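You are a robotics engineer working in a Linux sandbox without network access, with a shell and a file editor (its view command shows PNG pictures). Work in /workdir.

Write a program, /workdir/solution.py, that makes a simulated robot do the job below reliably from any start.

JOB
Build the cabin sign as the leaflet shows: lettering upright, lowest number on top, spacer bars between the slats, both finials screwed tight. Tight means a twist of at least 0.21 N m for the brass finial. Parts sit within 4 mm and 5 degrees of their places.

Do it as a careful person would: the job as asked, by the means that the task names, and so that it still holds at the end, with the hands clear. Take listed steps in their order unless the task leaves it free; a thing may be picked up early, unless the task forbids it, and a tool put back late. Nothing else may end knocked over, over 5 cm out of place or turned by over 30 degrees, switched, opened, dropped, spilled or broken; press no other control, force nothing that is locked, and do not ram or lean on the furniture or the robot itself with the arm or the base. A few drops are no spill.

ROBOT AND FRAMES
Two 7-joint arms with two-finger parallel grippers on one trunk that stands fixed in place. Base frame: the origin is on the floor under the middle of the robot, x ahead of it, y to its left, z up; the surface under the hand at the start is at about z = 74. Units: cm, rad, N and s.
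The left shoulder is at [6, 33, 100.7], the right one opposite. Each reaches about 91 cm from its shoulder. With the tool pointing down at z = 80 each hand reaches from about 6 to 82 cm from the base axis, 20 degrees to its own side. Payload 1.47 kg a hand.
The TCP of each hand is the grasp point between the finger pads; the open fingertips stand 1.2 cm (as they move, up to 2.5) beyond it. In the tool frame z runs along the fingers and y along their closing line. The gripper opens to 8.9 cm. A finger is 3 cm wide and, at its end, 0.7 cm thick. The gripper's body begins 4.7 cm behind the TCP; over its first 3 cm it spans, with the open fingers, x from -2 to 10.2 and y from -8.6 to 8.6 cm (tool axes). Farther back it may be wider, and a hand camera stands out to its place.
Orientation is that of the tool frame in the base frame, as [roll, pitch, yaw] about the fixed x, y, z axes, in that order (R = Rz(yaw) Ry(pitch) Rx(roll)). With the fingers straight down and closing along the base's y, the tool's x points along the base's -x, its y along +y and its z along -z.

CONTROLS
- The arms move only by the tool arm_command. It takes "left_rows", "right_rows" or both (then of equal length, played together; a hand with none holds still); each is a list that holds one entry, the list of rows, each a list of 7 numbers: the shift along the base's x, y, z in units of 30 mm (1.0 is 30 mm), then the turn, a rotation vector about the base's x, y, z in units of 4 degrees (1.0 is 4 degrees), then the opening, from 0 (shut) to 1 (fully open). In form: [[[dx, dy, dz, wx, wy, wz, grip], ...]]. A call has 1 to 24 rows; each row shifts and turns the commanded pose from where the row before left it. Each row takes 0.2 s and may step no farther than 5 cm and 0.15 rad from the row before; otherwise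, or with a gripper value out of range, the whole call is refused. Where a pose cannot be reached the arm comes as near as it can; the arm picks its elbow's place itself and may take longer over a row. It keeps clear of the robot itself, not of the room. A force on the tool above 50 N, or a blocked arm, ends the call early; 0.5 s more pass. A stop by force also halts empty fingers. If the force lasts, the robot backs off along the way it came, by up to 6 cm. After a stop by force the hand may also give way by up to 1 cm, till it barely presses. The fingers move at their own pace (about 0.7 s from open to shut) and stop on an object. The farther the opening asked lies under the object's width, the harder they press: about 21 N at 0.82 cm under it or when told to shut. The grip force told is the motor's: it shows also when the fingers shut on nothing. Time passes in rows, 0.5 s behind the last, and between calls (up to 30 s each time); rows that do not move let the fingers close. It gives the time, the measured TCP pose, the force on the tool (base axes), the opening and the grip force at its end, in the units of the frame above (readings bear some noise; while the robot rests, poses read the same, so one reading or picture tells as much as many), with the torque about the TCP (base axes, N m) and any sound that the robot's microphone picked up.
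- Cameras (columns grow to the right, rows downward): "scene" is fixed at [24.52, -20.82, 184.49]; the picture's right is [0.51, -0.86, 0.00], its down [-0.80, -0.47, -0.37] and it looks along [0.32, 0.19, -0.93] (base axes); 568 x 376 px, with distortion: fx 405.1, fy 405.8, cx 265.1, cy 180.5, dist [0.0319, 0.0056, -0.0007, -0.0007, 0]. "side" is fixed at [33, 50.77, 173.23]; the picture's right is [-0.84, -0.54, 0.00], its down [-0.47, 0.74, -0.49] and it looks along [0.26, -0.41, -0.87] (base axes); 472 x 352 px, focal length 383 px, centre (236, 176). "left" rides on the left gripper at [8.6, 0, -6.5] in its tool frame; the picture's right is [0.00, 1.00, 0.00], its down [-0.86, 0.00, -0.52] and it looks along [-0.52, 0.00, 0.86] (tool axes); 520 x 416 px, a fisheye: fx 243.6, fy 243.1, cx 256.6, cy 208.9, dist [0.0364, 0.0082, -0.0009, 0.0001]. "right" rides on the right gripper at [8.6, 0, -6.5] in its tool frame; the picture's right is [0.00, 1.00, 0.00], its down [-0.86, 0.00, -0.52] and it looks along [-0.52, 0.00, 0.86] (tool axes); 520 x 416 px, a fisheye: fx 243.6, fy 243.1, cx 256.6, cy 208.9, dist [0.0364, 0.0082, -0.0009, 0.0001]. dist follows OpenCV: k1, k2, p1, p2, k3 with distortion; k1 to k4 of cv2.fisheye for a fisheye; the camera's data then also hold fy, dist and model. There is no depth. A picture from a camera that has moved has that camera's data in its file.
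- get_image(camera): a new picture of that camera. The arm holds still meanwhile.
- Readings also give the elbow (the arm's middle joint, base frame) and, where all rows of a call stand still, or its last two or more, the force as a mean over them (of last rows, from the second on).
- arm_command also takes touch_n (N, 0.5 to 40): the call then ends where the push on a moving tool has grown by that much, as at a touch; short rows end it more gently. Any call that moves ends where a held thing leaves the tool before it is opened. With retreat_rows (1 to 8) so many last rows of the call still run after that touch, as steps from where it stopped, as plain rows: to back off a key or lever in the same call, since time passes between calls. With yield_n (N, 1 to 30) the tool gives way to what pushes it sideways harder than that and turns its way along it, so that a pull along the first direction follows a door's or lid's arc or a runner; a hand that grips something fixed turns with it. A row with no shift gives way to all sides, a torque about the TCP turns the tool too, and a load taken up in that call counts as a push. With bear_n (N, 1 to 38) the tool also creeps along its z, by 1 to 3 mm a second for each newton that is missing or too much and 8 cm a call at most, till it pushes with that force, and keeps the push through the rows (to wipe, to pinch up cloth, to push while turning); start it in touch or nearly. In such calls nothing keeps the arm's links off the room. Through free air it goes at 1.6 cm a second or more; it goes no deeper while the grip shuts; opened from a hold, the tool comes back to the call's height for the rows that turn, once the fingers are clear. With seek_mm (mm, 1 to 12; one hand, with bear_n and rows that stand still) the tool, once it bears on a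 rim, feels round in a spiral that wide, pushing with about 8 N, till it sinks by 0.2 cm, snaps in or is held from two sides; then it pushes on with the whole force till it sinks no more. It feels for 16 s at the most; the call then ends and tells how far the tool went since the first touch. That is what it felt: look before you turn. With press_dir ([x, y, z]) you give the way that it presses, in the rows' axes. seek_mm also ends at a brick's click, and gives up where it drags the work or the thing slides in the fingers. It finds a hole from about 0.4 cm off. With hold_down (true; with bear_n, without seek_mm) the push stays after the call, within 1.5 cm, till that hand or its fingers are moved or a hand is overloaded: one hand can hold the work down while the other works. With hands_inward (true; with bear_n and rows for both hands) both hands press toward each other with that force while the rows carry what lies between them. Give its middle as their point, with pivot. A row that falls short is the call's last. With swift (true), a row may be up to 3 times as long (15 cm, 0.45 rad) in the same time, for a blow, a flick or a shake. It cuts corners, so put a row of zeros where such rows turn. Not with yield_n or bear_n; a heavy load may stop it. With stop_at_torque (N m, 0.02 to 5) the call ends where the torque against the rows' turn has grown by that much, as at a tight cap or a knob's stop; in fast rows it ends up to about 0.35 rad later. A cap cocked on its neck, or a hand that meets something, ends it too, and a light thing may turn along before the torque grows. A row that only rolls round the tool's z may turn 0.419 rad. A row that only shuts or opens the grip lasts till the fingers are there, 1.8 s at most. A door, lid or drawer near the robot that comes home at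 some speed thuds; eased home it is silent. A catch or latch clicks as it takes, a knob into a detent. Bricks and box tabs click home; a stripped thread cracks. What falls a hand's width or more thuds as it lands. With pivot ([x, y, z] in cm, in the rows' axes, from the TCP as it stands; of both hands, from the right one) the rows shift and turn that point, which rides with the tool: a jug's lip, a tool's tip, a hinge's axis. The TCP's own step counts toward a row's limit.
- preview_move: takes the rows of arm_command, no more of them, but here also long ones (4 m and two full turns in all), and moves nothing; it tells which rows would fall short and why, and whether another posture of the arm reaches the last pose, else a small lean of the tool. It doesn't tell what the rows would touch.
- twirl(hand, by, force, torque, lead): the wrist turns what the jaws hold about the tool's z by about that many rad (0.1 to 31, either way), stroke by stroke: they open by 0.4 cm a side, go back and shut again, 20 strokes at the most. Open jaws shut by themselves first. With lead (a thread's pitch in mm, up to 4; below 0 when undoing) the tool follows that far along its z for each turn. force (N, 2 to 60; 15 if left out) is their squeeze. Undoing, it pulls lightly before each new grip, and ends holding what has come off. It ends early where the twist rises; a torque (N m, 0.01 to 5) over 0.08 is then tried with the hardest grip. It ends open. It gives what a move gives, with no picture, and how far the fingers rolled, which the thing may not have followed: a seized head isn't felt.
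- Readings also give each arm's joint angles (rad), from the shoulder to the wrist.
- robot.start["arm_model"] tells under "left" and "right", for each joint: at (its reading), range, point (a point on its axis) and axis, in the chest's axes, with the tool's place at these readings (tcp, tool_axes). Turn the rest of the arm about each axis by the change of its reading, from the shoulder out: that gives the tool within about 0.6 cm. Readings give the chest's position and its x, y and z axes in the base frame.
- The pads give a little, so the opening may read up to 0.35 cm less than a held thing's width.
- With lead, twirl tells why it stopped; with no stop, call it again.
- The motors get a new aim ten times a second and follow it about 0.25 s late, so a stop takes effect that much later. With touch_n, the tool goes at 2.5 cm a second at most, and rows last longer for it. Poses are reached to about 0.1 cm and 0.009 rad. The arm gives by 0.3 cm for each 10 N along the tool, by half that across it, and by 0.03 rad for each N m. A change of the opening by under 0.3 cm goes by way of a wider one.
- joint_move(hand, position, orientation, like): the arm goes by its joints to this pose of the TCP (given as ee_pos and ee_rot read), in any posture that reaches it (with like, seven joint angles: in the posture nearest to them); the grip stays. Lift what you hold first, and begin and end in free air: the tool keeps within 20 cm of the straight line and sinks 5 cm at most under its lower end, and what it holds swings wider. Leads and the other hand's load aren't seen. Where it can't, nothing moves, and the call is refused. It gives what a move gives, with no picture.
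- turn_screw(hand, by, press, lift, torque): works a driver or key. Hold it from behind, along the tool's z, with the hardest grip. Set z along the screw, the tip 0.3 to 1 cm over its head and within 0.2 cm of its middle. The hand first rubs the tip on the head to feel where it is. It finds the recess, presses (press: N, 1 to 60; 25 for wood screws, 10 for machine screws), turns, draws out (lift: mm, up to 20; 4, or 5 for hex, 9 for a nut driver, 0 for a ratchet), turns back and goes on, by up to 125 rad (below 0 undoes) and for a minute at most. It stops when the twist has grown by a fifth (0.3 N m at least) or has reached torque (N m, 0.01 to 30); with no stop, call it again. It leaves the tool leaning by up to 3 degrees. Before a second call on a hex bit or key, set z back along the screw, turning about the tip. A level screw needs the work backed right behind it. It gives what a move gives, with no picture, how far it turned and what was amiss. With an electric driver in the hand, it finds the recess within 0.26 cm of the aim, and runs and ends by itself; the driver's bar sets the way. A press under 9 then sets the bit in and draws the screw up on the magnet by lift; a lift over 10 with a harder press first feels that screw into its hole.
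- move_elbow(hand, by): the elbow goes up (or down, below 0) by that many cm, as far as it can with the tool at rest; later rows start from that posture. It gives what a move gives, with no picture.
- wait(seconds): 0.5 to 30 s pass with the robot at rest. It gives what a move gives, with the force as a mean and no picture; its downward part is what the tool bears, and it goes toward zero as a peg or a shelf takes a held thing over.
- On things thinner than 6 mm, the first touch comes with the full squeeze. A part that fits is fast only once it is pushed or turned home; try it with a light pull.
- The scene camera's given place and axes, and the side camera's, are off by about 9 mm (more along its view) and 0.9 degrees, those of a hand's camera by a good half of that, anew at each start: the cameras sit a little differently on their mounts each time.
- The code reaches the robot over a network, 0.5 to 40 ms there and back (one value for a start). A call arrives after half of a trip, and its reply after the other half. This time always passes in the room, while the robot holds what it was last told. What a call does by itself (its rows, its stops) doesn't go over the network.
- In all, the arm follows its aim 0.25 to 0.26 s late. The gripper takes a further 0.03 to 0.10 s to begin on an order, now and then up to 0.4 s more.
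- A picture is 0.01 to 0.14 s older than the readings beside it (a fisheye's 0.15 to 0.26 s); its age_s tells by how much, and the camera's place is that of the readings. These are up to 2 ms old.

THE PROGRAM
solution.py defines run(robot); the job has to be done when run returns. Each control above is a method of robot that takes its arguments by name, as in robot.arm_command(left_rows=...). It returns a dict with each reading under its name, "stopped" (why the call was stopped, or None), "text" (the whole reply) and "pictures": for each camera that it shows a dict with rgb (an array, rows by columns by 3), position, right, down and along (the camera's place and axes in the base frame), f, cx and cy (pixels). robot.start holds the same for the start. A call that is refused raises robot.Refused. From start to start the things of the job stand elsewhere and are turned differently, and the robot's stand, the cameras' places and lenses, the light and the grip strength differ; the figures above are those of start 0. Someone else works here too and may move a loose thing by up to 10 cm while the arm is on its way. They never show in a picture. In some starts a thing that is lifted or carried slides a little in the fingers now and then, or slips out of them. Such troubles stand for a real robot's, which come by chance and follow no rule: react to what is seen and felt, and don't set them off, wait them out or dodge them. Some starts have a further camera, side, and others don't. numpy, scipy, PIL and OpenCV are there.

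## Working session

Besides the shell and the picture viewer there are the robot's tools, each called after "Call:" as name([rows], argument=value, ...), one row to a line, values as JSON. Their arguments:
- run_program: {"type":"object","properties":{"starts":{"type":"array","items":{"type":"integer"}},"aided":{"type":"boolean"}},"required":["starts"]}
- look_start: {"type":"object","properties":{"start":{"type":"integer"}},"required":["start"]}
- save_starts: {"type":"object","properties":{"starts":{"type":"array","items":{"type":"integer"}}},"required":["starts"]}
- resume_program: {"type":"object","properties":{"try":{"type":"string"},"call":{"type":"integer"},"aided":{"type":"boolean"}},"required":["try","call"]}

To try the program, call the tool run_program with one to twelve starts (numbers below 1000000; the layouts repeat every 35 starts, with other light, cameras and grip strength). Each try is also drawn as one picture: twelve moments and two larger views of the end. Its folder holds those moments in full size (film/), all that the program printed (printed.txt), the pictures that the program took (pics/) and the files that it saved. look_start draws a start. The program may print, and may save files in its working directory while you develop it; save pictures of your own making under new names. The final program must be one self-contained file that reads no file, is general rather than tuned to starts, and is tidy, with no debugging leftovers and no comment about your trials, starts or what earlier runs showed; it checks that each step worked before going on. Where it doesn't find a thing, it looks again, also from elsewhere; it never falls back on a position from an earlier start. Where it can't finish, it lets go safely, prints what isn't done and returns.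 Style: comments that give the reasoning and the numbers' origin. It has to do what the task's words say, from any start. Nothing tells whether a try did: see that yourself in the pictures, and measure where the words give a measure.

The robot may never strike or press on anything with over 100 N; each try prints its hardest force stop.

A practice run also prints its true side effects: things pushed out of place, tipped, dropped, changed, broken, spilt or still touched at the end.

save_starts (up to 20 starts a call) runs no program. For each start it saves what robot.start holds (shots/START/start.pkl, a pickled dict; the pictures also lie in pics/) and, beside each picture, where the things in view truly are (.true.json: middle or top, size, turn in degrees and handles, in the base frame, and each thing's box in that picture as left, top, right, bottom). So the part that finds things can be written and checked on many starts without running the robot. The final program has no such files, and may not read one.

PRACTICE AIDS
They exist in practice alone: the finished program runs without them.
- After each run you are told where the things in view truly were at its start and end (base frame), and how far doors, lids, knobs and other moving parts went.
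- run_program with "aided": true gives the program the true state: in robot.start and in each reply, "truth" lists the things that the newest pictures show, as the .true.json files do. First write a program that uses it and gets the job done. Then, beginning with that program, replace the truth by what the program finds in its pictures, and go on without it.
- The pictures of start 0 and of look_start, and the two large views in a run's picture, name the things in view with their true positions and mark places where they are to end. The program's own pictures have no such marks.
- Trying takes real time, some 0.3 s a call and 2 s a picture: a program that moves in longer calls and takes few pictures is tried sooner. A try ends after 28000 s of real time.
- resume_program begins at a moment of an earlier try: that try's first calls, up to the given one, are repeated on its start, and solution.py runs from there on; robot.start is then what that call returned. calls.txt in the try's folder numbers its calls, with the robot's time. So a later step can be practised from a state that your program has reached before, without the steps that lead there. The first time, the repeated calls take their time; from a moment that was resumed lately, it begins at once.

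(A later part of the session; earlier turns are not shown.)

```bash
cd /workdir && cat src/a_geom.py src/c_shapes.py src/g_fit.py
```

```text
import collections
import contextlib
import functools
import heapq
import itertools
import operator

import cv2
import numpy as np
from scipy import ndimage
from scipy.spatial.transform import Rotation

# --------------------------------------------------------------------------------------
# Poses: 4 x 4 matrices, lengths in cm, angles in rad.
# --------------------------------------------------------------------------------------
X, Y, Z = np.eye(3)
DEG = np.pi / 180


def norm(v):
    return np.sqrt(np.einsum("...k,...k->...", v, v))


def unit(v):
    v = np.asarray(v, float)
    return v / np.maximum(norm(v), 1e-12)[..., None]


def wrap(angle, period=2 * np.pi):
    return (angle + period / 2) % period - period / 2


def rot(vector):
    return Rotation.from_rotvec(vector).as_matrix()


def rotvec(matrix):
    return Rotation.from_matrix(matrix).as_rotvec()


def pose(point=(0, 0, 0), turn=np.eye(3)):
    T = np.eye(4)
    T[:3, :3], T[:3, 3] = turn, point
    return T


def small_move(step):
    """The pose for a shift and a rotation vector in one array."""
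    return pose(step[:3], rot(step[3:]))


def inv(T):
    return pose(-T[:3, :3].T @ T[:3, 3], T[:3, :3].T)


def carry(T, points):
    """Points given in the frame T, in the frame that T is given in."""
    return np.asarray(points, float) @ T[:3, :3].T + T[:3, 3]


def shifted(T, by):
    return pose(T[:3, 3] + by, T[:3, :3])


def axes(z, x):
    """The rotation with this z axis whose x axis is nearest to x."""
    z = unit(z)
    x = unit(x - z * np.dot(x, z))
    return np.column_stack([x, np.cross(z, x), z])


def heading(angle):
    return np.array([np.cos(angle), np.sin(angle), 0.0])


def yaw_of(vector):
    return np.arctan2(vector[1], vector[0])


def apart(A, B):
    """Distance and angle between two poses."""
    return norm(A[:3, 3] - B[:3, 3]), norm(rotvec(A[:3, :3] @ B[:3, :3].T))


def between(A, B, share):
    turn = rot(share * rotvec(B[:3, :3] @ A[:3, :3].T)) @ A[:3, :3]
    return pose(A[:3, 3] + share * (B[:3, 3] - A[:3, 3]), turn)


def skew(v):
    """Cross-product matrices of an array of vectors."""
    return np.cross(np.eye(3), np.asarray(v)[..., None, :])


# --------------------------------------------------------------------------------------
# The kit. Outer sizes are the kit's; joints and fittings were measured in close pictures.
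# --------------------------------------------------------------------------------------
TABLE_Z = 74.0
PLINTH = np.array([34.0, 11.0, 3.6])
SPAN = 13.0  # from the plinth's middle to each mortise, and so to each of the rail's holes
MORTISE = 2.3
POST_WIDTH, POST_HEIGHT = 3.4, 18.2
TENON_WIDTH, TENON_LENGTH = 2.0, 2.2
STUD_RADIUS, STUD_LENGTH = 0.3, 2.2
GROOVE_WIDTH, GROOVE_DEPTH = 1.4, 1.0
SLAT = np.array([24.3, 1.2, 3.6])
SPACER = np.array([24.3, 1.2, 1.2])
RAIL = np.array([31.0, 4.2, 1.2])
RAIL_HOLE_RADIUS = 0.4
BALL_RADIUS, BALL_HEIGHT, FOOT_RADIUS = 1.45, 2.75, 1.27  # of the finial
BOARD = np.array([33.0, 19.0, 0.8])
# Each slat's number, and where its text ends. Read from the slat's middle, the number runs from
# -9.3 to -6.25 cm on all of them, and the name begins at -5.4 cm.
SLATS = {"blue": (18, 9.1), "red": (16, 6.9), "black": (14, 5.1), "green": (12, 5.9)}
NUMBER_FROM, NUMBER_TO, NAME_FROM = -9.3, -6.25, -5.4
CORNERS = np.array(list(itertools.product((-1, 1), repeat=3)), float)


class Shape:
    """Boxes (for hiding and colliding) and edges (for fitting to pictures) of one thing."""

    def __init__(self, colour):
        self.colour = colour
        self.boxes, self.samples, self.rods, self.balls = [], [], [], []

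    @property
    def half(self):
        return self.boxes[0][1]

    @property
    def long_axis(self):
        return X if self.half[0] > self.half[2] else Z

    def edge(self, a, b, one, other):
        """A straight edge between the faces with these two outward normals."""
        a, b = np.array(a, float), np.array(b, float)
        count = max(3, int(norm(b - a) / (0.8 if norm(b - a) > 6 else 0.25)))
        for share in np.linspace(0, 1, count + 2)[1:-1]:
            self.samples.append((a + share * (b - a), unit(b - a), one, other))

    def prism(self, outline, bottom, top):
        """The edges of a prism along z. Its outline runs anticlockwise, a hole's clockwise."""
        points = np.array([[x, y, 0.0] for x, y in outline])
        sides = unit(np.cross(np.roll(points, -1, 0) - points, Z))
        for k, (a, b) in enumerate(zip(points, np.roll(points, -1, 0))):
            self.edge(a + top * Z, b + top * Z, sides[k], Z)
            self.edge(a + bottom * Z, b + bottom * Z, sides[k], -Z)
            if np.cross(sides[k - 1], sides[k])[2] > 0.5:
                self.edge(a + bottom * Z, a + top * Z, sides[k - 1], sides[k])

    def block(self, middle, size, colour=None, edges=True):
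        middle, half = np.array(middle, float), np.array(size, float) / 2
        self.boxes.append((middle, half, colour or self.colour))
        if edges:
            self.prism(rectangle(middle, half), middle[2] - half[2], middle[2] + half[2])
        return self

    def ring(self, middle, radius, face, hole):
        for angle in np.arange(16) * np.pi / 8:
            out = heading(angle)
            self.samples.append((middle + radius * out, np.cross(Z, out), face,
                                 -out if hole else out))

    def outline(self, eye):
        """The edge points that face an eye at this place in the shape's frame: their
        places, their edges' directions, and the ways out of the solid."""
        self.samples = np.asarray(self.samples)
        point, along, one, other = self.samples.transpose(1, 0, 2)
        sight = unit(eye - point)
        a, b = (one * sight).sum(1), (other * sight).sum(1)
        keep = np.maximum(a, b) > 0.02
        groups = [(point[keep], along[keep], unit(one + other)[keep])]
        for middle, radius in self.rods:
            out = unit(np.cross(Z, eye - middle)) * [[1], [-1]]
            groups.append((middle + radius * out, np.array([Z, Z]), out))
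        for middle, radius in self.balls:
            frame = axes(eye - middle, np.array([0.3, 0.5, 0.1]))
            out = np.array([heading(a) for a in np.arange(32) * np.pi / 16]) @ frame.T
            sine = min(radius / norm(eye - middle), 0.9)
            rim = middle + radius * (np.sqrt(1 - sine ** 2) * out + sine * frame[:, 2])
            groups.append((rim, np.cross(frame[:, 2], out), out))
        return [np.concatenate(column) for column in zip(*groups)]


def rectangle(middle, half):
    return [(middle[0] + i * half[0], middle[1] + j * half[1])
            for i, j in ((1, 1), (-1, 1), (-1, -1), (1, -1))]


def plinth_shape():
    shape = Shape("wood").block((0, 0, 0), PLINTH)
    for end in (-SPAN, SPAN):
        hole = rectangle((end, 0), (MORTISE / 2, MORTISE / 2))
        shape.prism(hole[::-1], -PLINTH[2] / 2, PLINTH[2] / 2)
    return shape


def post_shape():
    """Origin in the middle of the body, z towards the stud, x out of the groove."""
    w, h, g = POST_WIDTH / 2, POST_HEIGHT / 2, GROOVE_WIDTH / 2
    shape = Shape("wood").block((0, 0, 0), (2 * w, 2 * w, 2 * h), edges=False)
    floor = w - GROOVE_DEPTH
    shape.prism(rectangle((0, 0), (w, w)) + [(w, -g), (floor, -g), (floor, g), (w, g)], -h, h)
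    shape.block((0, 0, -h - TENON_LENGTH / 2), (TENON_WIDTH, TENON_WIDTH, TENON_LENGTH))
    shape.block((0, 0, h + STUD_LENGTH / 2), (0.42, 0.42, STUD_LENGTH), "steel", edges=False)
    shape.rods = [((h + z) * Z, STUD_RADIUS) for z in np.linspace(0.3, STUD_LENGTH - 0.3, 6)]
    return shape


def rail_shape():
    shape = Shape("wood").block((0, 0, 0), RAIL)
    for end, side in itertools.product((-SPAN, SPAN), (-1, 1)):
        shape.ring(end * X + side * RAIL[2] / 2 * Z, RAIL_HOLE_RADIUS, side * Z, hole=True)
    return shape


def finial_shape():
    """Origin in the middle of the ball, the threaded foot, 1 cm high, towards -z."""
    shape = Shape("brass").block((0, 0, 0), (1.65, 1.65, 1.65), edges=False)
    shape.block((0, 0, 0.5 - BALL_HEIGHT), (1.7, 1.7, 1.0), edges=False)
    shape.balls = [(np.zeros(3), BALL_RADIUS)]
    shape.rods = [((z - BALL_HEIGHT) * Z, FOOT_RADIUS) for z in (0.2, 0.5, 0.8)]
    shape.ring(-BALL_HEIGHT * Z, FOOT_RADIUS, -Z, hole=False)
    return shape


def stud_shape():
    """The end of a post's stud that stands out of the rail, origin at its tip."""
    shape = Shape("steel").block((0, 0, -0.5), (0.4, 0.4, 0.9), edges=False)
    shape.rods = [(-z * Z, STUD_RADIUS) for z in np.linspace(0.1, 0.65, 8)]
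    return shape


def slat_board_shape():
    """x towards the block with the two sockets, which is the end far from the robot."""
    shape = Shape("board").block((0, 0, 0), BOARD)
    shape.block((13.2, 0, 1.5), (4.6, 17.0, 2.2), "pine")
    return shape


def spacer_board_shape():
    shape = Shape("board").block((0, 0, 0), BOARD)
    for x in (-11.0, 4.2):
        shape.block((x, 0.5, 0.8), (0.9, 17.0, 0.8), "pine")
    return shape


SHAPES = {"plinth": plinth_shape(), "post": post_shape(), "rail": rail_shape(),
          "finial": finial_shape(), "stud": stud_shape(),
          "spacer": Shape("cream").block((0, 0, 0), SPACER),
          "slat board": slat_board_shape(), "spacer board": spacer_board_shape(),
          **{colour: Shape(colour).block((0, 0, 0), SLAT)
             for colour in SLATS}}


class Boxes:
    """Boxes in the base frame, each a pose and its half sizes."""

    def __init__(self, boxes):
        poses = np.reshape([T for T, _ in boxes], (-1, 4, 4))
        self.half = np.reshape([half for _, half in boxes], (-1, 1, 3))
        self.turn = poses[:, :3, :3]
        self.middle = poses[:, None, :3, 3]

    def distance(self, points):
        """Signed distance from each point to the nearest box."""
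        beyond = np.abs((points - self.middle) @ self.turn) - self.half
        outside = np.maximum(beyond, 0)
        distance = np.sqrt(np.einsum("bpk,bpk->bp", outside, outside))
        inside = np.maximum(np.maximum(beyond[..., 0], beyond[..., 1]), beyond[..., 2])
        return (distance + np.minimum(inside, 0)).min(0, initial=99.0)

    def meet(self, eye, ways):
        """How many times its way each ray from the eye goes before it meets a box (slab test)."""
        nearest = np.full(len(ways), 1e3)
        for turn, middle, half in zip(self.turn, self.middle, self.half):
            slowness = 1 / (turn.T @ ways.T + 1e-12)
            mid, spread = ((middle - eye) @ turn).T * slowness, half.T * np.abs(slowness)
            enter, leave = (mid - spread).max(0), (mid + spread).min(0)
            np.minimum(nearest, enter, out=nearest, where=(enter < leave) & (leave > 0))
        return nearest


def box_between(low, high):
    low, high = np.array(low, float), np.array(high, float)
    return pose((low + high) / 2), np.abs(high - low) / 2


def skin(box, step):
    """Points all over a box's surface, at most this far apart."""
    T, half = box
    ticks = [np.linspace(-1, 1, int(np.ceil(2 * h / step)) + 1) for h in half]
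    grid = np.array(list(itertools.product(*ticks)))
    return carry(T, grid[np.abs(grid).max(1) == 1] * half)


@functools.lru_cache(None)
def skin_of(kind, step):
    return np.vstack([skin((pose(middle), half), step) for middle, half, _ in SHAPES[kind].boxes])


class Thing:
    """A part or a board, and where it is believed to be: in the base frame, or in the tool
    frame of the arm that holds it."""

    def __init__(self, kind, T, level=False):
        self.kind, self.shape = kind, SHAPES[kind]
        self.local, self.holder = T, None
        self.level = level  # it rests level on the table or on another level thing
        self.sure = False  # it has been seen well enough to plan a hold on it
        self.built = False  # it sits in its place in the sign

    def __str__(self):
        return f"slat {SLATS[self.kind][0]}" if self.kind in SLATS else self.kind

    @property
    def T(self):
        return self.holder.tool @ self.local if self.holder else self.local

    def move(self, step):
        self.local = self.local @ small_move(step)

    def pass_to(self, holder):
        self.local = inv(holder.tool) @ self.T if holder else self.T
        if self.holder:
            self.holder.held = None
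        if holder:
            holder.held = self
        self.holder, self.level = holder, False

    def boxes(self, T=None):
        T = self.T if T is None else T
        return [(T @ pose(middle), half) for middle, half, _ in self.shape.boxes]

    def skin(self, T=None, step=1.3):
        return carry(self.T if T is None else T, skin_of(self.kind, step))


# --------------------------------------------------------------------------------------
# Fitting known shapes to the edges in several pictures at once.
# --------------------------------------------------------------------------------------
class Trace:
    """The edges that one thing should show in one picture."""

    def __init__(self, view, thing, known):
        self.view, self.thing = view, thing
        if thing.kind == "stud":  # it is part of a post, which must not seem to hide it
            known = [other for other in known if other.kind != "post"]
        T, known = view.place_of(thing), dict.fromkeys([thing, *known])
        points, along, out = thing.shape.outline(carry(inv(T), view.eye))
        uv, shown = view.sees(carry(T, points))
        run = (view.project(carry(T, points + 0.01 * along)) - uv) / 0.01
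        shown &= norm(run) > 2  # pixels to the cm; less means that the edge is seen end on
        sights = carry(T, points + 0.05 * out) - view.eye
        shown[shown] = view.boxes(known).meet(view.eye, sights[shown]) > 1
        self.points, out, self.uv, self.run = points[shown], out[shown], uv[shown], unit(run[shown])
        across = self.run[:, ::-1] * [1, -1]
        beside = carry(T, self.points + 0.3 * out)
        self.across = across * np.sign(((view.project(beside) - self.uv) * across).sum(1))[:, None]
        # From close by, edges are blurred and every error looms larger, so all lengths in the
        # picture count in units of this many pixels.
        self.zoom = np.hypot(1, 16 / norm(sights[shown]))[:, None]
        self.under = (out @ T[2, :3] < -0.4) & (thing.holder is None)
        self.at_end = np.abs(out @ thing.shape.long_axis) > 0.5
        # The rim: where the thing's own colour should end.
        colour = thing.shape.colour
        alike = [other for other in known if other.shape.colour == colour]
        own = Boxes([(pose(middle), half) for middle, half, c in thing.shape.boxes if c == colour])
        self.rim = view.boxes(alike).meet(view.eye, beside - view.eye) > 9
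        self.rim &= (own.distance(self.points) < 0.01) | (thing.kind in ("finial", "stud"))

    def profile(self, image, steps):
        lines = self.uv[:, None] + np.asarray(steps)[:, None] * (self.zoom * self.across)[:, None]
        return sum(sample(image, lines + k * self.run[:, None]) for k in (-1, 0, 1)) / 3

    def agreement(self):
        """Per point, half for the thing's colour ending there and half for a crisp edge.
        Edges inside the rim have only their crispness to show."""
        chance = self.profile(self.view.chance[self.thing.shape.colour], (-3, -1.8, 2, 3.5))
        self.match(2)
        crisp = self.weight * np.exp(-norm((self.found - self.uv) / self.zoom) ** 2)
        ends = chance @ [0.5, 0.5, -0.5, -0.5]
        return np.where(self.rim, np.where(self.under, ends, (ends + crisp) / 2), 1.5 * np.minimum(crisp, 0.5))

    def match(self, reach):
        """Finds each point's edge within so many pixels across it: the steepest change of
        colour, preferably near, and on the rim preferably where the thing's colour ends."""
        steps = np.arange(-reach - 1, reach + 1.1, 0.5)
        colours = self.profile(self.view.image, steps)
        slope = ndimage.gaussian_filter1d(norm(colours[:, 2:] - colours[:, :-2]), 0.8, axis=1)
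        before, here, after, steps = slope[:, :-2], slope[:, 1:-1], slope[:, 2:], steps[2:-2]
        chance = self.view.chance[self.thing.shape.colour]
        ends = np.clip(self.profile(chance, steps - 2) - self.profile(chance, steps + 2), 0, 1)
        # Inner edges are too easily taken for wood grain until the pose is nearly right.
        trust = np.minimum(np.where(self.rim, 0.2, 0.5 if reach < 4 else 0.1)[:, None] + 1.2 * ends, 1)
        merit = (here > after) * (here >= before) * here * trust * np.exp(-(steps / reach) ** 2)
        best = np.arange(len(merit)), merit.argmax(1)
        a, b, c = before[best], here[best], after[best]
        offset = steps[best[1]] + np.clip((a - c) / np.minimum(a - 2 * b + c, -1e-6), -1, 1) / 4
        self.found = self.uv + offset[:, None] * self.zoom * self.across
        # Slopes under 2 grey levels a pixel are grain.
        self.weight = (merit[best] > 0) * np.clip((b - 2) / 10, 0, 1) * trust[best]
        # A lower edge is often lost in shade, and must not take the upper one's place then.
        off = (self.found[:, None] - self.uv) / self.zoom
        taken = ((np.abs((off * self.run).sum(2)) < 8) & (np.abs(self.run @ self.run.T) > 0.95)
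                 & (np.abs((off * self.across).sum(2)) < np.abs(offset)[:, None] + 0.7) & ~self.under)
        self.weight *= np.where(self.under, 0.5 * ~taken.any(1), 1)

    def equations(self):
        """The misses, and their slopes for small moves of the thing, the view and the camera."""
        view, across = self.view, self.across / self.zoom
        T = view.T
        M = inv(T) @ view.place_of(self.thing)
        seen = carry(M, self.points)
        uv = view.camera.pixels(seen + 1e-3 * np.eye(4, 3)[:, None])
        slope = ((uv[:3] - uv[3]) * across).sum(2).T / 1e-3
        own, shift, turn = slope @ M[:3, :3], -slope, -np.cross(seen, slope)
        return ((self.found - uv[3]) * across).sum(1), {
            self.thing: np.hstack([own, np.cross(self.points, own)]), view: np.hstack([shift, turn]),
            view.camera: np.hstack([shift, turn, shift @ T[:3, :3].T, turn @ T[:3, :3].T])}


def stiffness(thing):
    """How firmly a fit holds each of a thing's six freedoms at its value, in square pixels
    per square cm or rad. What rests level can only slide and turn on its support, and what is
    held between the pads (to 0.03 cm and 0.005 rad). A round thing's turn doesn't show."""
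    if thing.holder:
        pinched = np.abs(thing.local[1, :3]) > 0.7
        firm = np.r_[1 + 1e3 * pinched, 30 + 4e4 * ~pinched]
    else:
        upright = np.abs(thing.T[2, :3]) > 0.7
        firm = np.r_[1 + 1e5 * upright * thing.level, 30 + 1e7 * ~upright * thing.level]
    if thing.kind == "post" and thing.built:
        firm[3:] = 5e4, 5e4, 1e4  # it can lean and turn by 2 or 3 degrees in its mortise
    if thing.kind in ("finial", "stud"):
        firm = np.r_[(10, 10, 40, 1e3, 1e3) if thing.holder else firm[:5], 1e7]
    return firm


def fit(things, views, known, reaches, calibrate=False, nudge=False):
    """Moves the things until their edges lie on those in the pictures (Gauss-Newton with
    Cauchy weights, matching anew for each reach). If asked, the cameras' errors are found
    too, or each view may give a little, so that things are measured against each other."""
    firmness = {thing: stiffness(thing) for thing in things}
    for view in views:
        if calibrate:  # mounts are off by about 0.5 cm and 0.01 rad, footings by a fifth of it
            firmness[view.camera] = np.repeat([3, 1e4, 75, 2e5], 3)
        if nudge:  # 0.06 cm and 0.001 rad remain after that
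            firmness[view] = np.repeat([300, 1e6], 3)
    ends = np.cumsum([len(values) for values in firmness.values()])
    slots = dict(zip(firmness, np.split(np.arange(ends[-1]), ends)))
    firm, moved = np.concatenate(list(firmness.values())), np.zeros(ends[-1])
    for reach in reaches:
        traces = [Trace(view, thing, known) for view in views for thing in things]
        traces = [trace for trace in traces if len(trace.uv)]
        for trace in traces:
            trace.match(reach)
        for tolerance in (reach / 2, reach / 3, reach / 4):
            H, b = np.diag(firm), -firm * moved
            for trace in traces:
                miss, slopes = trace.equations()
                weight = trace.weight / (1 + (miss / tolerance) ** 2)
                own = np.concatenate([slots[key] for key in slopes if key in slots])
                J = np.hstack([slopes[key] for key in slopes if key in slots])
                H[np.ix_(own, own)] += J.T @ (J * weight[:, None])
                b[own] += J.T @ (weight * miss)
            step = np.linalg.solve(H, b)
            moved += step
            for key, own in slots.items():
                key.move(step[own])


def edge_marks(thing, views, known):
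    """For a thing's edge points in view: their agreement, which of them are on its rim, and
    which at its ends."""
    traces = [Trace(view, thing, known) for view in views]
    return [np.concatenate(column)
            for column in zip(*((trace.agreement(), trace.rim, trace.at_end) for trace in traces))]


def support(thing, views, known):
    """From 0 to 1: how much of a thing's rim the pictures show where it is believed to be."""
    marks, rim, _ = edge_marks(thing, views, known)
    return marks[rim].sum() / (rim.sum() + 8)  # a handful of points prove nothing
```

```bash
cd /workdir && cat src/j_grasp.py src/k_hands.py
```

```text
# --------------------------------------------------------------------------------------
# Ways to hold each part.
# --------------------------------------------------------------------------------------
TIP_ROOM = 0.25  # the fingertips stop this short of what a part lies on
# The hand as balls (middle, radius), to tell quickly which two holds go together.
HAND_BALLS = np.array([(0, 0, 0.8, 2.1), (0, 0, -2, 2.5), (0, 3, -6.5, 3.3), (0, -3, -6.5, 3.3),
                       (0, 2, -11, 4.6), (0, -2, -11, 4.6), (0, 0, -17, 7), (0, 0, -25, 12),
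                       (9.4, 0, -7.9, 3.0)])


def bar_holds(kind):
    """Holds across a bar, leaning along it: TCP, approach, closing line, width and cost."""
    shape = SHAPES[kind]
    long, post = shape.long_axis, kind == "post"
    for face in (side * axis for axis in (X, Y, Z) if axis @ long == 0 for side in (1, -1)):
        closing = np.cross(face, long)
        width, height = 2 * shape.half @ np.abs(closing), shape.half @ np.abs(face)
        for lean, along in itertools.product(np.arange(-60, 61, 15) * DEG,
                                             (-4, -1, 2, 5) if post else (-8, -3, 0, 3, 8)):
            approach = -np.cos(lean) * face - np.sin(lean) * long
            # The fingers' lowest corner covers both sides of a post's groove, and stays
            # above the clips that the slats stand in.
            corner = max(TIP_ROOM - height, height - (3.0 if post else 2.1))
            back = (corner + TIP * np.cos(lean) + FINGER_HALF_WIDTH * abs(np.sin(lean)))
            middle = (corner + height) / 2
            point = along * long + middle * face - approach * (back - middle) / np.cos(lean)
            if post or abs(lean) < 0.8:
                yield point, approach, closing, width, lean ** 2 * (0.7 if post else 3) + (along / 8) ** 2
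        for lean in np.arange(-30, 31, 15)[:5 * post] * DEG:
            approach = -np.cos(lean) * long - np.sin(lean) * face
            yield (POST_HEIGHT / 2 - 0.5) * long + approach * -0.5, approach, closing, width, 2 * lean ** 2


def finial_holds():
    """By the ball: along the axis, as the thread needs it, or aslant, to fetch it from far
    out or to stand it up. Aslant, the ball is near the fingers' corner, which spares the table."""
    for bearing, lean in itertools.product(np.arange(0, 360, 15) * DEG, np.arange(0, 61, 15) * DEG):
        approach = -np.cos(lean) * Z - np.sin(lean) * heading(bearing)
        closing = heading(bearing + np.pi / 2)
        for deep, aside in ((1.5, 0.6), (1.5, -0.6)) if lean > 0.6 else ((1.1, 0),):
            point = aside * np.cross(closing, approach) - deep * approach
            yield point, approach, closing, 2 * BALL_RADIUS, lean ** 2


class Holds:
    """All holds of a kind of part, as tool poses in the part's frame."""

    def __init__(self, kind):
        holds, points = [], skin_of(kind, 1.3)
        for point, approach, closing, width, cost in finial_holds() if kind == "finial" else bar_holds(kind):
            for side in (1, -1):
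                T = pose(point, axes(approach, side * np.cross(closing, approach)))
                if Boxes(hand_boxes(tenth(width))[8:]).distance(carry(inv(T), points)).min() > 0.6:
                    holds.append((T, width, cost))
        self.T, self.width, self.cost = map(np.array, zip(*holds))

    def beside(self, tool):
        """Which holds leave room for another hand with this pose in the part's frame."""
        middles, radii = HAND_BALLS[:, :3], HAND_BALLS[:, 3]
        own = middles @ self.T[:, :3, :3].transpose(0, 2, 1) + self.T[:, None, :3, 3]
        gaps = norm(own[:, :, None] - carry(tool, middles)) - radii[:, None] - radii
        return gaps.min((1, 2)) > 0.3


holds_of = functools.lru_cache(None)(Holds)


def square_up(thing):
    """Closing pads centre a part and turn two of its faces flat against them."""
    T = thing.local
    if thing.kind != "finial":
        pinched = max((side * axis for axis in T[:3, :3].T for side in (1, -1)), key=Y.dot)
        turn = np.cross(pinched, Y)
        T = pose(1.2 * Z, rot(unit(turn) * np.arcsin(norm(turn)))) @ pose(-1.2 * Z) @ T
    thing.local = shifted(T, -T[1, 3] * Y)


def straighten(finial, depth):
    """The camera beside the fingers sees well in which direction a finial's foot is, but its
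    distance only to 0.4 cm and its lean to 3 degrees. Unless the pictures plainly say otherwise,
    the finial is taken to be straight, with its foot at this depth along the tool's z."""
    T, eye = finial.local, MOUNT[:3, 3]
    foot = carry(T, -BALL_HEIGHT * Z)
    if T[2, 2] < -np.cos(6 * DEG):
        if abs(foot[2] - depth) < 0.35:
            foot = eye + (foot - eye) * (depth - eye[2]) / (foot[2] - eye[2])
        finial.local = pose(foot - BALL_HEIGHT * Z, axes(-Z, T[:3, 0]))


def foot_depth(finial):
    return carry(finial.local, -BALL_HEIGHT * Z)[2]


class Place:
    """Where a part is to go: its pose, and from how high it comes straight down."""
    hover, screwed = 6.0, False

    def __init__(self, local, cost=0.0):
        self.local, self.cost = local, cost

    @property
    def T(self):
        return self.local

    def tool(self, part, height):
        """The tool's pose that puts the part in its fingers so high above the place."""
        return shifted(self.T @ inv(part.local), height * Z)


class Joint(Place):
    """A place in the sign. It goes with the parts that are there already (mates): each offers
    a mortise, groove or stud at the point mouth of its own frame. The seat's pose is local,
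    counted from midway between the mouths, and the part enters them from entry cm above it."""

    def __init__(self, mates, mouth, local, entry, screwed=False):
        super().__init__(local)
        self.mates, self.mouth, self.entry, self.screwed = mates, mouth, entry, screwed
        # What goes into the grooves has to pass the studs beside them first.
        self.hover = entry + (STUD_LENGTH if entry > STUD_LENGTH else 0) + 2.2

    @property
    def mouths(self):
        return np.array([carry(mate.T, self.mouth) for mate in self.mates])

    @property
    def T(self):
        mouths = self.mouths
        along = mouths[1] - mouths[0] if len(mouths) > 1 else self.mates[0].T[:3, 0]
        return pose(mouths.mean(0), axes(Z, along)) @ self.local

    def misses(self, part):
        """How far from each mouth the spot of a part is that has to enter it."""
        return carry(part.T @ inv(shifted(self.T, self.entry * Z)), self.mouths) - self.mouths

    def seats(self, part):
        """Whether a part sits here within the job's 4 mm and 5 degrees."""
        shift, turn = apart(part.T, self.T)
        return shift < 0.4 and (turn < 5 * DEG or self.screwed)


# --------------------------------------------------------------------------------------
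# Picking up, handing over and setting down.
# --------------------------------------------------------------------------------------
STAND_OFF = 7.0  # a hand comes straight in from this far, and has its last look from there
TOUCH = 3.5  # N; six times the noise of the force reading
SNAG = 12.0  # N; far more than any part weighs
HANDOVER_COST = 2.5  # as against the costs of holds, which stay under 2 while they are sound


def strayed(planned, wanted):
    """Whether a pose is too far from the one that was checked for room to go there unchecked."""
    shift, turn = apart(planned, wanted)
    return shift > 1.5 or turn > 0.1


class Hands(Lookout):
    handled = None  # the thing that was last reached for

    @staticmethod
    def strokes(arm, near, far):
        """Postures at both ends of straight moves, and which moves the arm can make at ease."""
        good = near[:, 2, 2] < 0.5
        q = np.zeros((2, len(near), 7))
        if good.any():
            q[0, good], first = arm.chain.solve(near[good])
            q[1, good], second = arm.chain.solve(far[good], q[0, good])
            good[good] = first & second
        # A large change in a joint means that the stroke passes close by a singular posture.
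        good &= (arm.chain.room(q).min(0) > 0.1) & (np.abs(q[0] - q[1]).max(1) < 1.1)
        return q.transpose(1, 0, 2), good & (q[:, :, 3].min(0) > 0.62)

    def endings(self, arm, thing, tools, widths, places):
        """The ways to set a thing down with these holds: (cost, hold's index, place, postures)."""
        obstacles, found = self.obstacles([thing]), {}
        for place in places:
            near = place.T @ tools
            postures, good = self.strokes(arm, near, pose(place.hover * Z) @ near)
            if place.screwed:  # upright, and with nearly a whole turn of the wrist ahead
                good &= (near[:, 2, 2] < -0.999) & (postures[:, 0, 6] > 2.3)
            for k in np.flatnonzero(good & (near[:, 2, 2] < -0.3)):
                cost = place.cost + 0.15 / arm.chain.room(postures[k]).min() + 0.5 * (1 + near[k, 2, 2])
                if cost < found.get(k, [np.inf])[0]:
                    room = arm.clearance(np.linspace(*postures[k], 4), obstacles, widths[k] + 1.2)
                    if room.min() > 0.1:
                        found[k] = cost, k, place, postures[k]
        return list(found.values())

    def ending(self, thing, places):
        """How the hand that holds a thing can set it down as it is: (place, postures), or None."""
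        ways = self.endings(thing.holder, thing, inv(thing.local)[None], [thing.holder.gap], places)
        return ways[0][2:] if ways else None

    def prospects(self, thing, places):
        """For each arm and hold, the cost of getting the thing to one of the places from there,
        with up to two handovers."""
        holds = holds_of(thing.kind)
        costs = {arm: np.full(len(holds.T), np.inf) for arm in self.arms}
        for arm in self.arms:
            for cost, k, _, _ in self.endings(arm, thing, holds.T, holds.width, places):
                costs[arm][k] = cost + holds.cost[k]
        if thing.kind != "finial":
            together = np.array([holds.beside(T) for T in holds.T])
            for arm in self.arms * 2:
                onward = np.where(together, costs[arm.other], np.inf).min(1)
                costs[arm] = np.minimum(costs[arm], onward + holds.cost + HANDOVER_COST)
        return costs

    def beginning(self, thing, costs):
        """The cheapest way to take hold of a thing: arm, tool pose in the thing's frame, width,
        opening and postures. A bar that lies too far out to be gripped squarely is gripped
        askew; the closing fingers swing it round."""
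        holds, options = holds_of(thing.kind), []
        lying = abs(thing.T[2, :3] @ thing.shape.long_axis) < 0.3 and thing.kind != "finial"
        for arm, askew in itertools.product(self.arms, (0, 12, -12, 25, -25, 38, -38) if lying else [0]):
            near = thing.T @ holds.T
            pads = near[:, :3, 3] + 1.2 * near[:, :3, 2]
            near[:, :3, :3] = rot(askew * DEG * Z) @ near[:, :3, :3]
            near[:, :3, 3] = pads - 1.2 * near[:, :3, 2]
            keep = np.flatnonzero(np.isfinite(costs[arm]) & (near[:, 2, 2] < -0.4))
            postures, good = self.strokes(arm, near[keep], pose(STAND_OFF * Z) @ near[keep])
            options += [(costs[arm][k] + abs(askew) / 4 + 0.15 / arm.chain.room(q).min() + 0.5 * near[k, 2, 2],
                         arm, near[k], holds.width[k], askew, q) for k, q in zip(keep[good], postures[good])]
        obstacles, best = self.obstacles([thing]), (np.inf,)
        for cost, arm, tool, width, askew, postures in sorted(options, key=operator.itemgetter(0)):
            across = (width + 2 * FINGER_HALF_WIDTH * abs(np.sin(askew * DEG))) / np.cos(askew * DEG)
            for play, penalty in ((1.8, 0), (1.2, 0.4), (0.7, 1.5)):
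                gap = min(across + play, FULL_GAP)
                if cost + penalty < best[0] and arm.clearance(np.linspace(*postures, 3), obstacles, gap).min() > 0.12:
                    best = cost + penalty, arm, inv(thing.T) @ tool, width, gap, postures
        return best[1:]

    def grip(self, arm, thing, hold, width):
        """Feels its way onto a thing, shuts the fingers and checks what is between them."""
        goal, start = thing.T @ hold, arm.aim
        arm.line(goal, pace=0.5, touch_n=TOUCH)
        if apart(arm.tool, goal)[0] < 0.4:
            gap = arm.gap
            arm.fingers(0)
            if -0.5 < arm.gap - width < 0.25:  # the pads give by up to 0.35 cm
                return
            arm.fingers(gap)
        arm.line(start)
        raise Trouble(f"the {arm.side} hand did not get hold of the {thing}")

    def pick(self, thing, arm, hold, width, gap, postures):
        before = thing.T
        self.travel(arm, shifted(before @ hold, STAND_OFF * Z), postures[1], postures)
        if arm.clearance(arm.q, self.obstacles(), FULL_GAP)[0] > 0.5:
            arm.fingers(FULL_GAP)
        # Someone may have moved it while the arm was on its way.
        there = track(thing, [self.look(arm)], self.things)
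        shift, turn = apart(thing.T, before)
        if not there or shift > 1 or (turn > 0.15 and thing.kind != "finial"):
            raise Trouble(f"the {thing} is not where it was")
        arm.fingers(gap)
        arm.correct(shifted(thing.T @ hold, STAND_OFF * Z))
        self.grip(arm, thing, hold, width)
        thing.pass_to(arm)
        square_up(thing)
        self.lift(arm, STAND_OFF)

    def lift(self, arm, rise):
        """Takes a load straight up, and all the way out if it is within the sign."""
        points, (T, half) = arm.held.skin(), self.sign_box(POST_WIDTH / 2)
        if Boxes([(T, half)]).distance(points).min() < 0:
            top = T[2, 3] + (-1 if arm.held.kind == "post" else 1) * half[2]
            rise = max(rise, top + 2 - points[:, 2].min())
        if arm.line(shifted(arm.aim, rise * Z), pace=0.8, touch_n=SNAG):
            raise Trouble(f"the {arm.held} is caught on something")
        arm.feel_hold()

    def meeting(self, thing, costs):
        """Where two hands can both hold a thing: the taker's hold, the thing's pose, and the
        postures of giver and taker."""
        giver, holds = thing.holder, holds_of(thing.kind)
        taker, given, obstacles = giver.other, inv(thing.local), self.obstacles()
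        poses = np.tile(np.eye(4), (1500, 1, 1))
        poses[:, :3, :3] = Rotation.random(len(poses), random_state=0).as_matrix()
        # Well over the table and no higher than need be, in case the thing slips.
        poses[:, :3, 3] = RANDOM.uniform((self.front + 12, -18, TABLE_Z + 14),
                                         (68, 18, TABLE_Z + 38), (len(poses), 3))
        fitting = np.flatnonzero(holds.beside(given) & np.isfinite(costs[taker]))
        for k in sorted(fitting, key=costs[taker].item)[:12]:
            (giving, one), (taking, other) = (self.strokes(arm, poses @ T, poses @ T @ pose(-STAND_OFF * Z))
                                              for arm, T in ((giver, given), (taker, holds.T[k])))
            ease = np.minimum(giver.chain.room(giving), taker.chain.room(taking)).min(1)
            cost = 0.5 / np.maximum(ease, 0.01) + 0.1 * poses[:, 2, 3] + 0.2 * norm(giving[:, 0] - giver.q)
            for n in sorted(np.flatnonzero(one & other), key=cost.item)[:80]:
                if (giver.clearance(giving[n, 0], obstacles, FULL_GAP, giver.load())[0] > 2.5
                        and giver.clearance(giving[n, 1], obstacles, FULL_GAP)[0] > 2
                        and taker.clearance(taking[n], obstacles, FULL_GAP).min() > 2
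                        and taker.clearance(taking[n], Boxes(giver.boxes(giving[n, 0], giver.gap + 1.8)),
                                            holds.width[k] + 1.8).min() > 0.5):
                    return k, poses[n], giving[n], taking[n]
        raise NoWay(f"the hands cannot pass the {thing} to each other")

    def hand_over(self, thing, costs):
        giver, holds = thing.holder, holds_of(thing.kind)
        taker = giver.other
        k, T, giving, taking = self.meeting(thing, costs)
        self.travel(giver, T @ inv(thing.local), giving[0], giving)
        self.travel(taker, T @ holds.T[k] @ pose(-STAND_OFF * Z), taking[1])
        taker.fingers(FULL_GAP)
        before = thing.local
        self.check_hold(thing, [self.look(giver), self.look(taker)])
        shift, turn = apart(before, thing.local)
        if shift > 1 or turn > 0.15:
            return  # it is held differently than was thought, so another meeting is needed
        taker.fingers(holds.width[k] + 1.8)
        taker.correct(thing.T @ holds.T[k] @ pose(-STAND_OFF * Z))
        self.grip(taker, thing, holds.T[k], holds.width[k])
        thing.pass_to(taker)
        square_up(thing)
        giver.fingers(giver.gap + 1.8)
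        giver.glide(giver.aim @ pose(-STAND_OFF * Z), pace=1.5)

    def check_hold(self, thing, views):
        """Measures how a thing sits in the fingers. It may have swung round between the pads."""
        thing.holder.feel_hold()
        square_up(thing)
        before = thing.local
        for swung in np.array([0, 12, -12, 25, -25, 40, -40, 55, -55, 70, -70]) * DEG:
            thing.local = pose(1.2 * Z, rot(swung * Y)) @ pose(-1.2 * Z) @ before
            if track(thing, views, self.things):
                return orient(thing, views, self.things)
        thing.local = before
        raise Trouble(f"the {thing} is not in the hand as it was")

    def let_go(self, thing, rise):
        arm = thing.holder
        thing.pass_to(None)
        arm.fingers(arm.gap + 1.2)
        self.draw_off(arm, rise)

    def draw_off(self, arm, rise):
        """Takes an empty hand upward, backward, or as much of both as leaves the most room."""
        back = -STAND_OFF * arm.aim[:3, 2]
        goals = [shifted(arm.aim, way) for way in (rise * Z, back, back + 3 * Z, back / 2 + rise * Z)]
        postures, good = arm.chain.solve(goals, arm.q)
        room = np.array([arm.clearance(np.linspace(arm.q, q, 7)[1:], self.obstacles(), arm.gap)
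                         for q in postures])
        merit = np.minimum(room[:, -1], 2) + 10 * np.minimum(room, 0.2).sum(1) + 100 * good
        arm.glide(goals[merit.argmax()], pace=1.5)

    def set_down(self, thing, place, postures):
        """Lowers a thing until the table bears it."""
        arm = thing.holder
        self.travel(arm, place.tool(thing, place.hover), postures[1], postures)
        with contextlib.suppress(Trouble):  # what cannot be seen is set down by feel alone
            self.check_hold(thing, [self.look(arm)])
        if strayed(arm.tool, place.tool(thing, place.hover)):
            return
        arm.correct(place.tool(thing, place.hover))
        if not arm.line(place.tool(thing, 0.5), pace=0.5, touch_n=TOUCH):
            arm.line(place.tool(thing, -0.4), pace=0.1, touch_n=TOUCH)
        arm.feel_hold()
        self.let_go(thing, place.hover)
        thing.local, thing.level = place.T, True
        if not track(thing, [self.look(arm)], self.things):
            self.seek(thing)

    def free_places(self, thing, keep_off):
        """Places on the bare table with room for the fingers, near the thing and the robot."""
        width, length = np.sort(thing.shape.half)[1:]
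        # The table's front left corner is rounded off, and the rack stands to its right.
        low, high = self.middle + (TABLE_FRONT + 4, -54, 0), self.middle + (TABLE_BACK, 42, 0)
        spots = RANDOM.uniform(low, high, (8000, 3)) + (TABLE_Z + 0.4) * Z
        ways = unit(RANDOM.normal(size=spots.shape) * [1, 1, 0])
        lines = spots[:, None] + np.linspace(-length, length, 9)[:, None] * ways[:, None]
        boxes = [box for other in self.besides(thing) for box in other.boxes()]
        room = Boxes([*boxes, self.room[-1], *keep_off]).distance(lines.reshape(-1, 3))
        room = room.reshape(-1, 9).min(1) - width
        reach = np.array([norm((spots - arm.chain.shoulder)[:, :2]) for arm in self.arms])
        good = ((lines > low) & (lines < high))[..., :2].all((1, 2)) & (room > 2) & (reach.min(0) < 62)
        cost = (norm(spots - thing.T[:3, 3]) / 40 + np.maximum(reach.max(0) - 60, 0) / 8
                + 6 / np.clip(room, 1, 12) + np.maximum(self.front + 12 - spots[:, 0], 0) / 8)
        rolls = {"finial": [0], "rail": [0, 180]}.get(thing.kind, [0, 90, 180, 270])
        lying = rot(90 * DEG * Y) if thing.kind == "post" else np.eye(3)
        places = []
        while good.any() and len(places) < 64:
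            k = np.where(good, cost, np.inf).argmin()
            good &= (norm(spots - spots[k]) > 6) | (np.abs(ways @ ways[k]) < 0.85)
            for end, roll in itertools.product((1, -1), rolls):
                T = pose(spots[k], axes(Z, end * ways[k]) @ rot(roll * DEG * X) @ lying)
                places.append(Place(shifted(T, (TABLE_Z - thing.skin(T)[:, 2].min()) * Z), cost[k]))
        return places

    def put_aside(self, thing, keep_off=()):
        print(f"laying the {thing} on a free spot")
        self.bring(thing, self.free_places(thing, keep_off), self.set_down)

    def bring(self, thing, places, finish):
        """Gets a thing into a hand that can take it to one of the places, and calls finish."""
        self.handled = thing
        for _ in range(8):
            way = thing.holder and self.ending(thing, places)
            if way:
                finish(thing, *way)
                if not thing.holder:
                    return
                continue
            if not thing.holder and not thing.sure:
                self.study(thing)
            costs = self.prospects(thing, places)
            if thing.holder:
                self.hand_over(thing, costs)
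                continue
            plan = self.beginning(thing, costs)
            if not plan:
                raise NoWay(f"no hand can take the {thing} to its place")
            self.pick(thing, *plan)
        raise NoWay(f"the {thing} does not come into a hand the right way")
```

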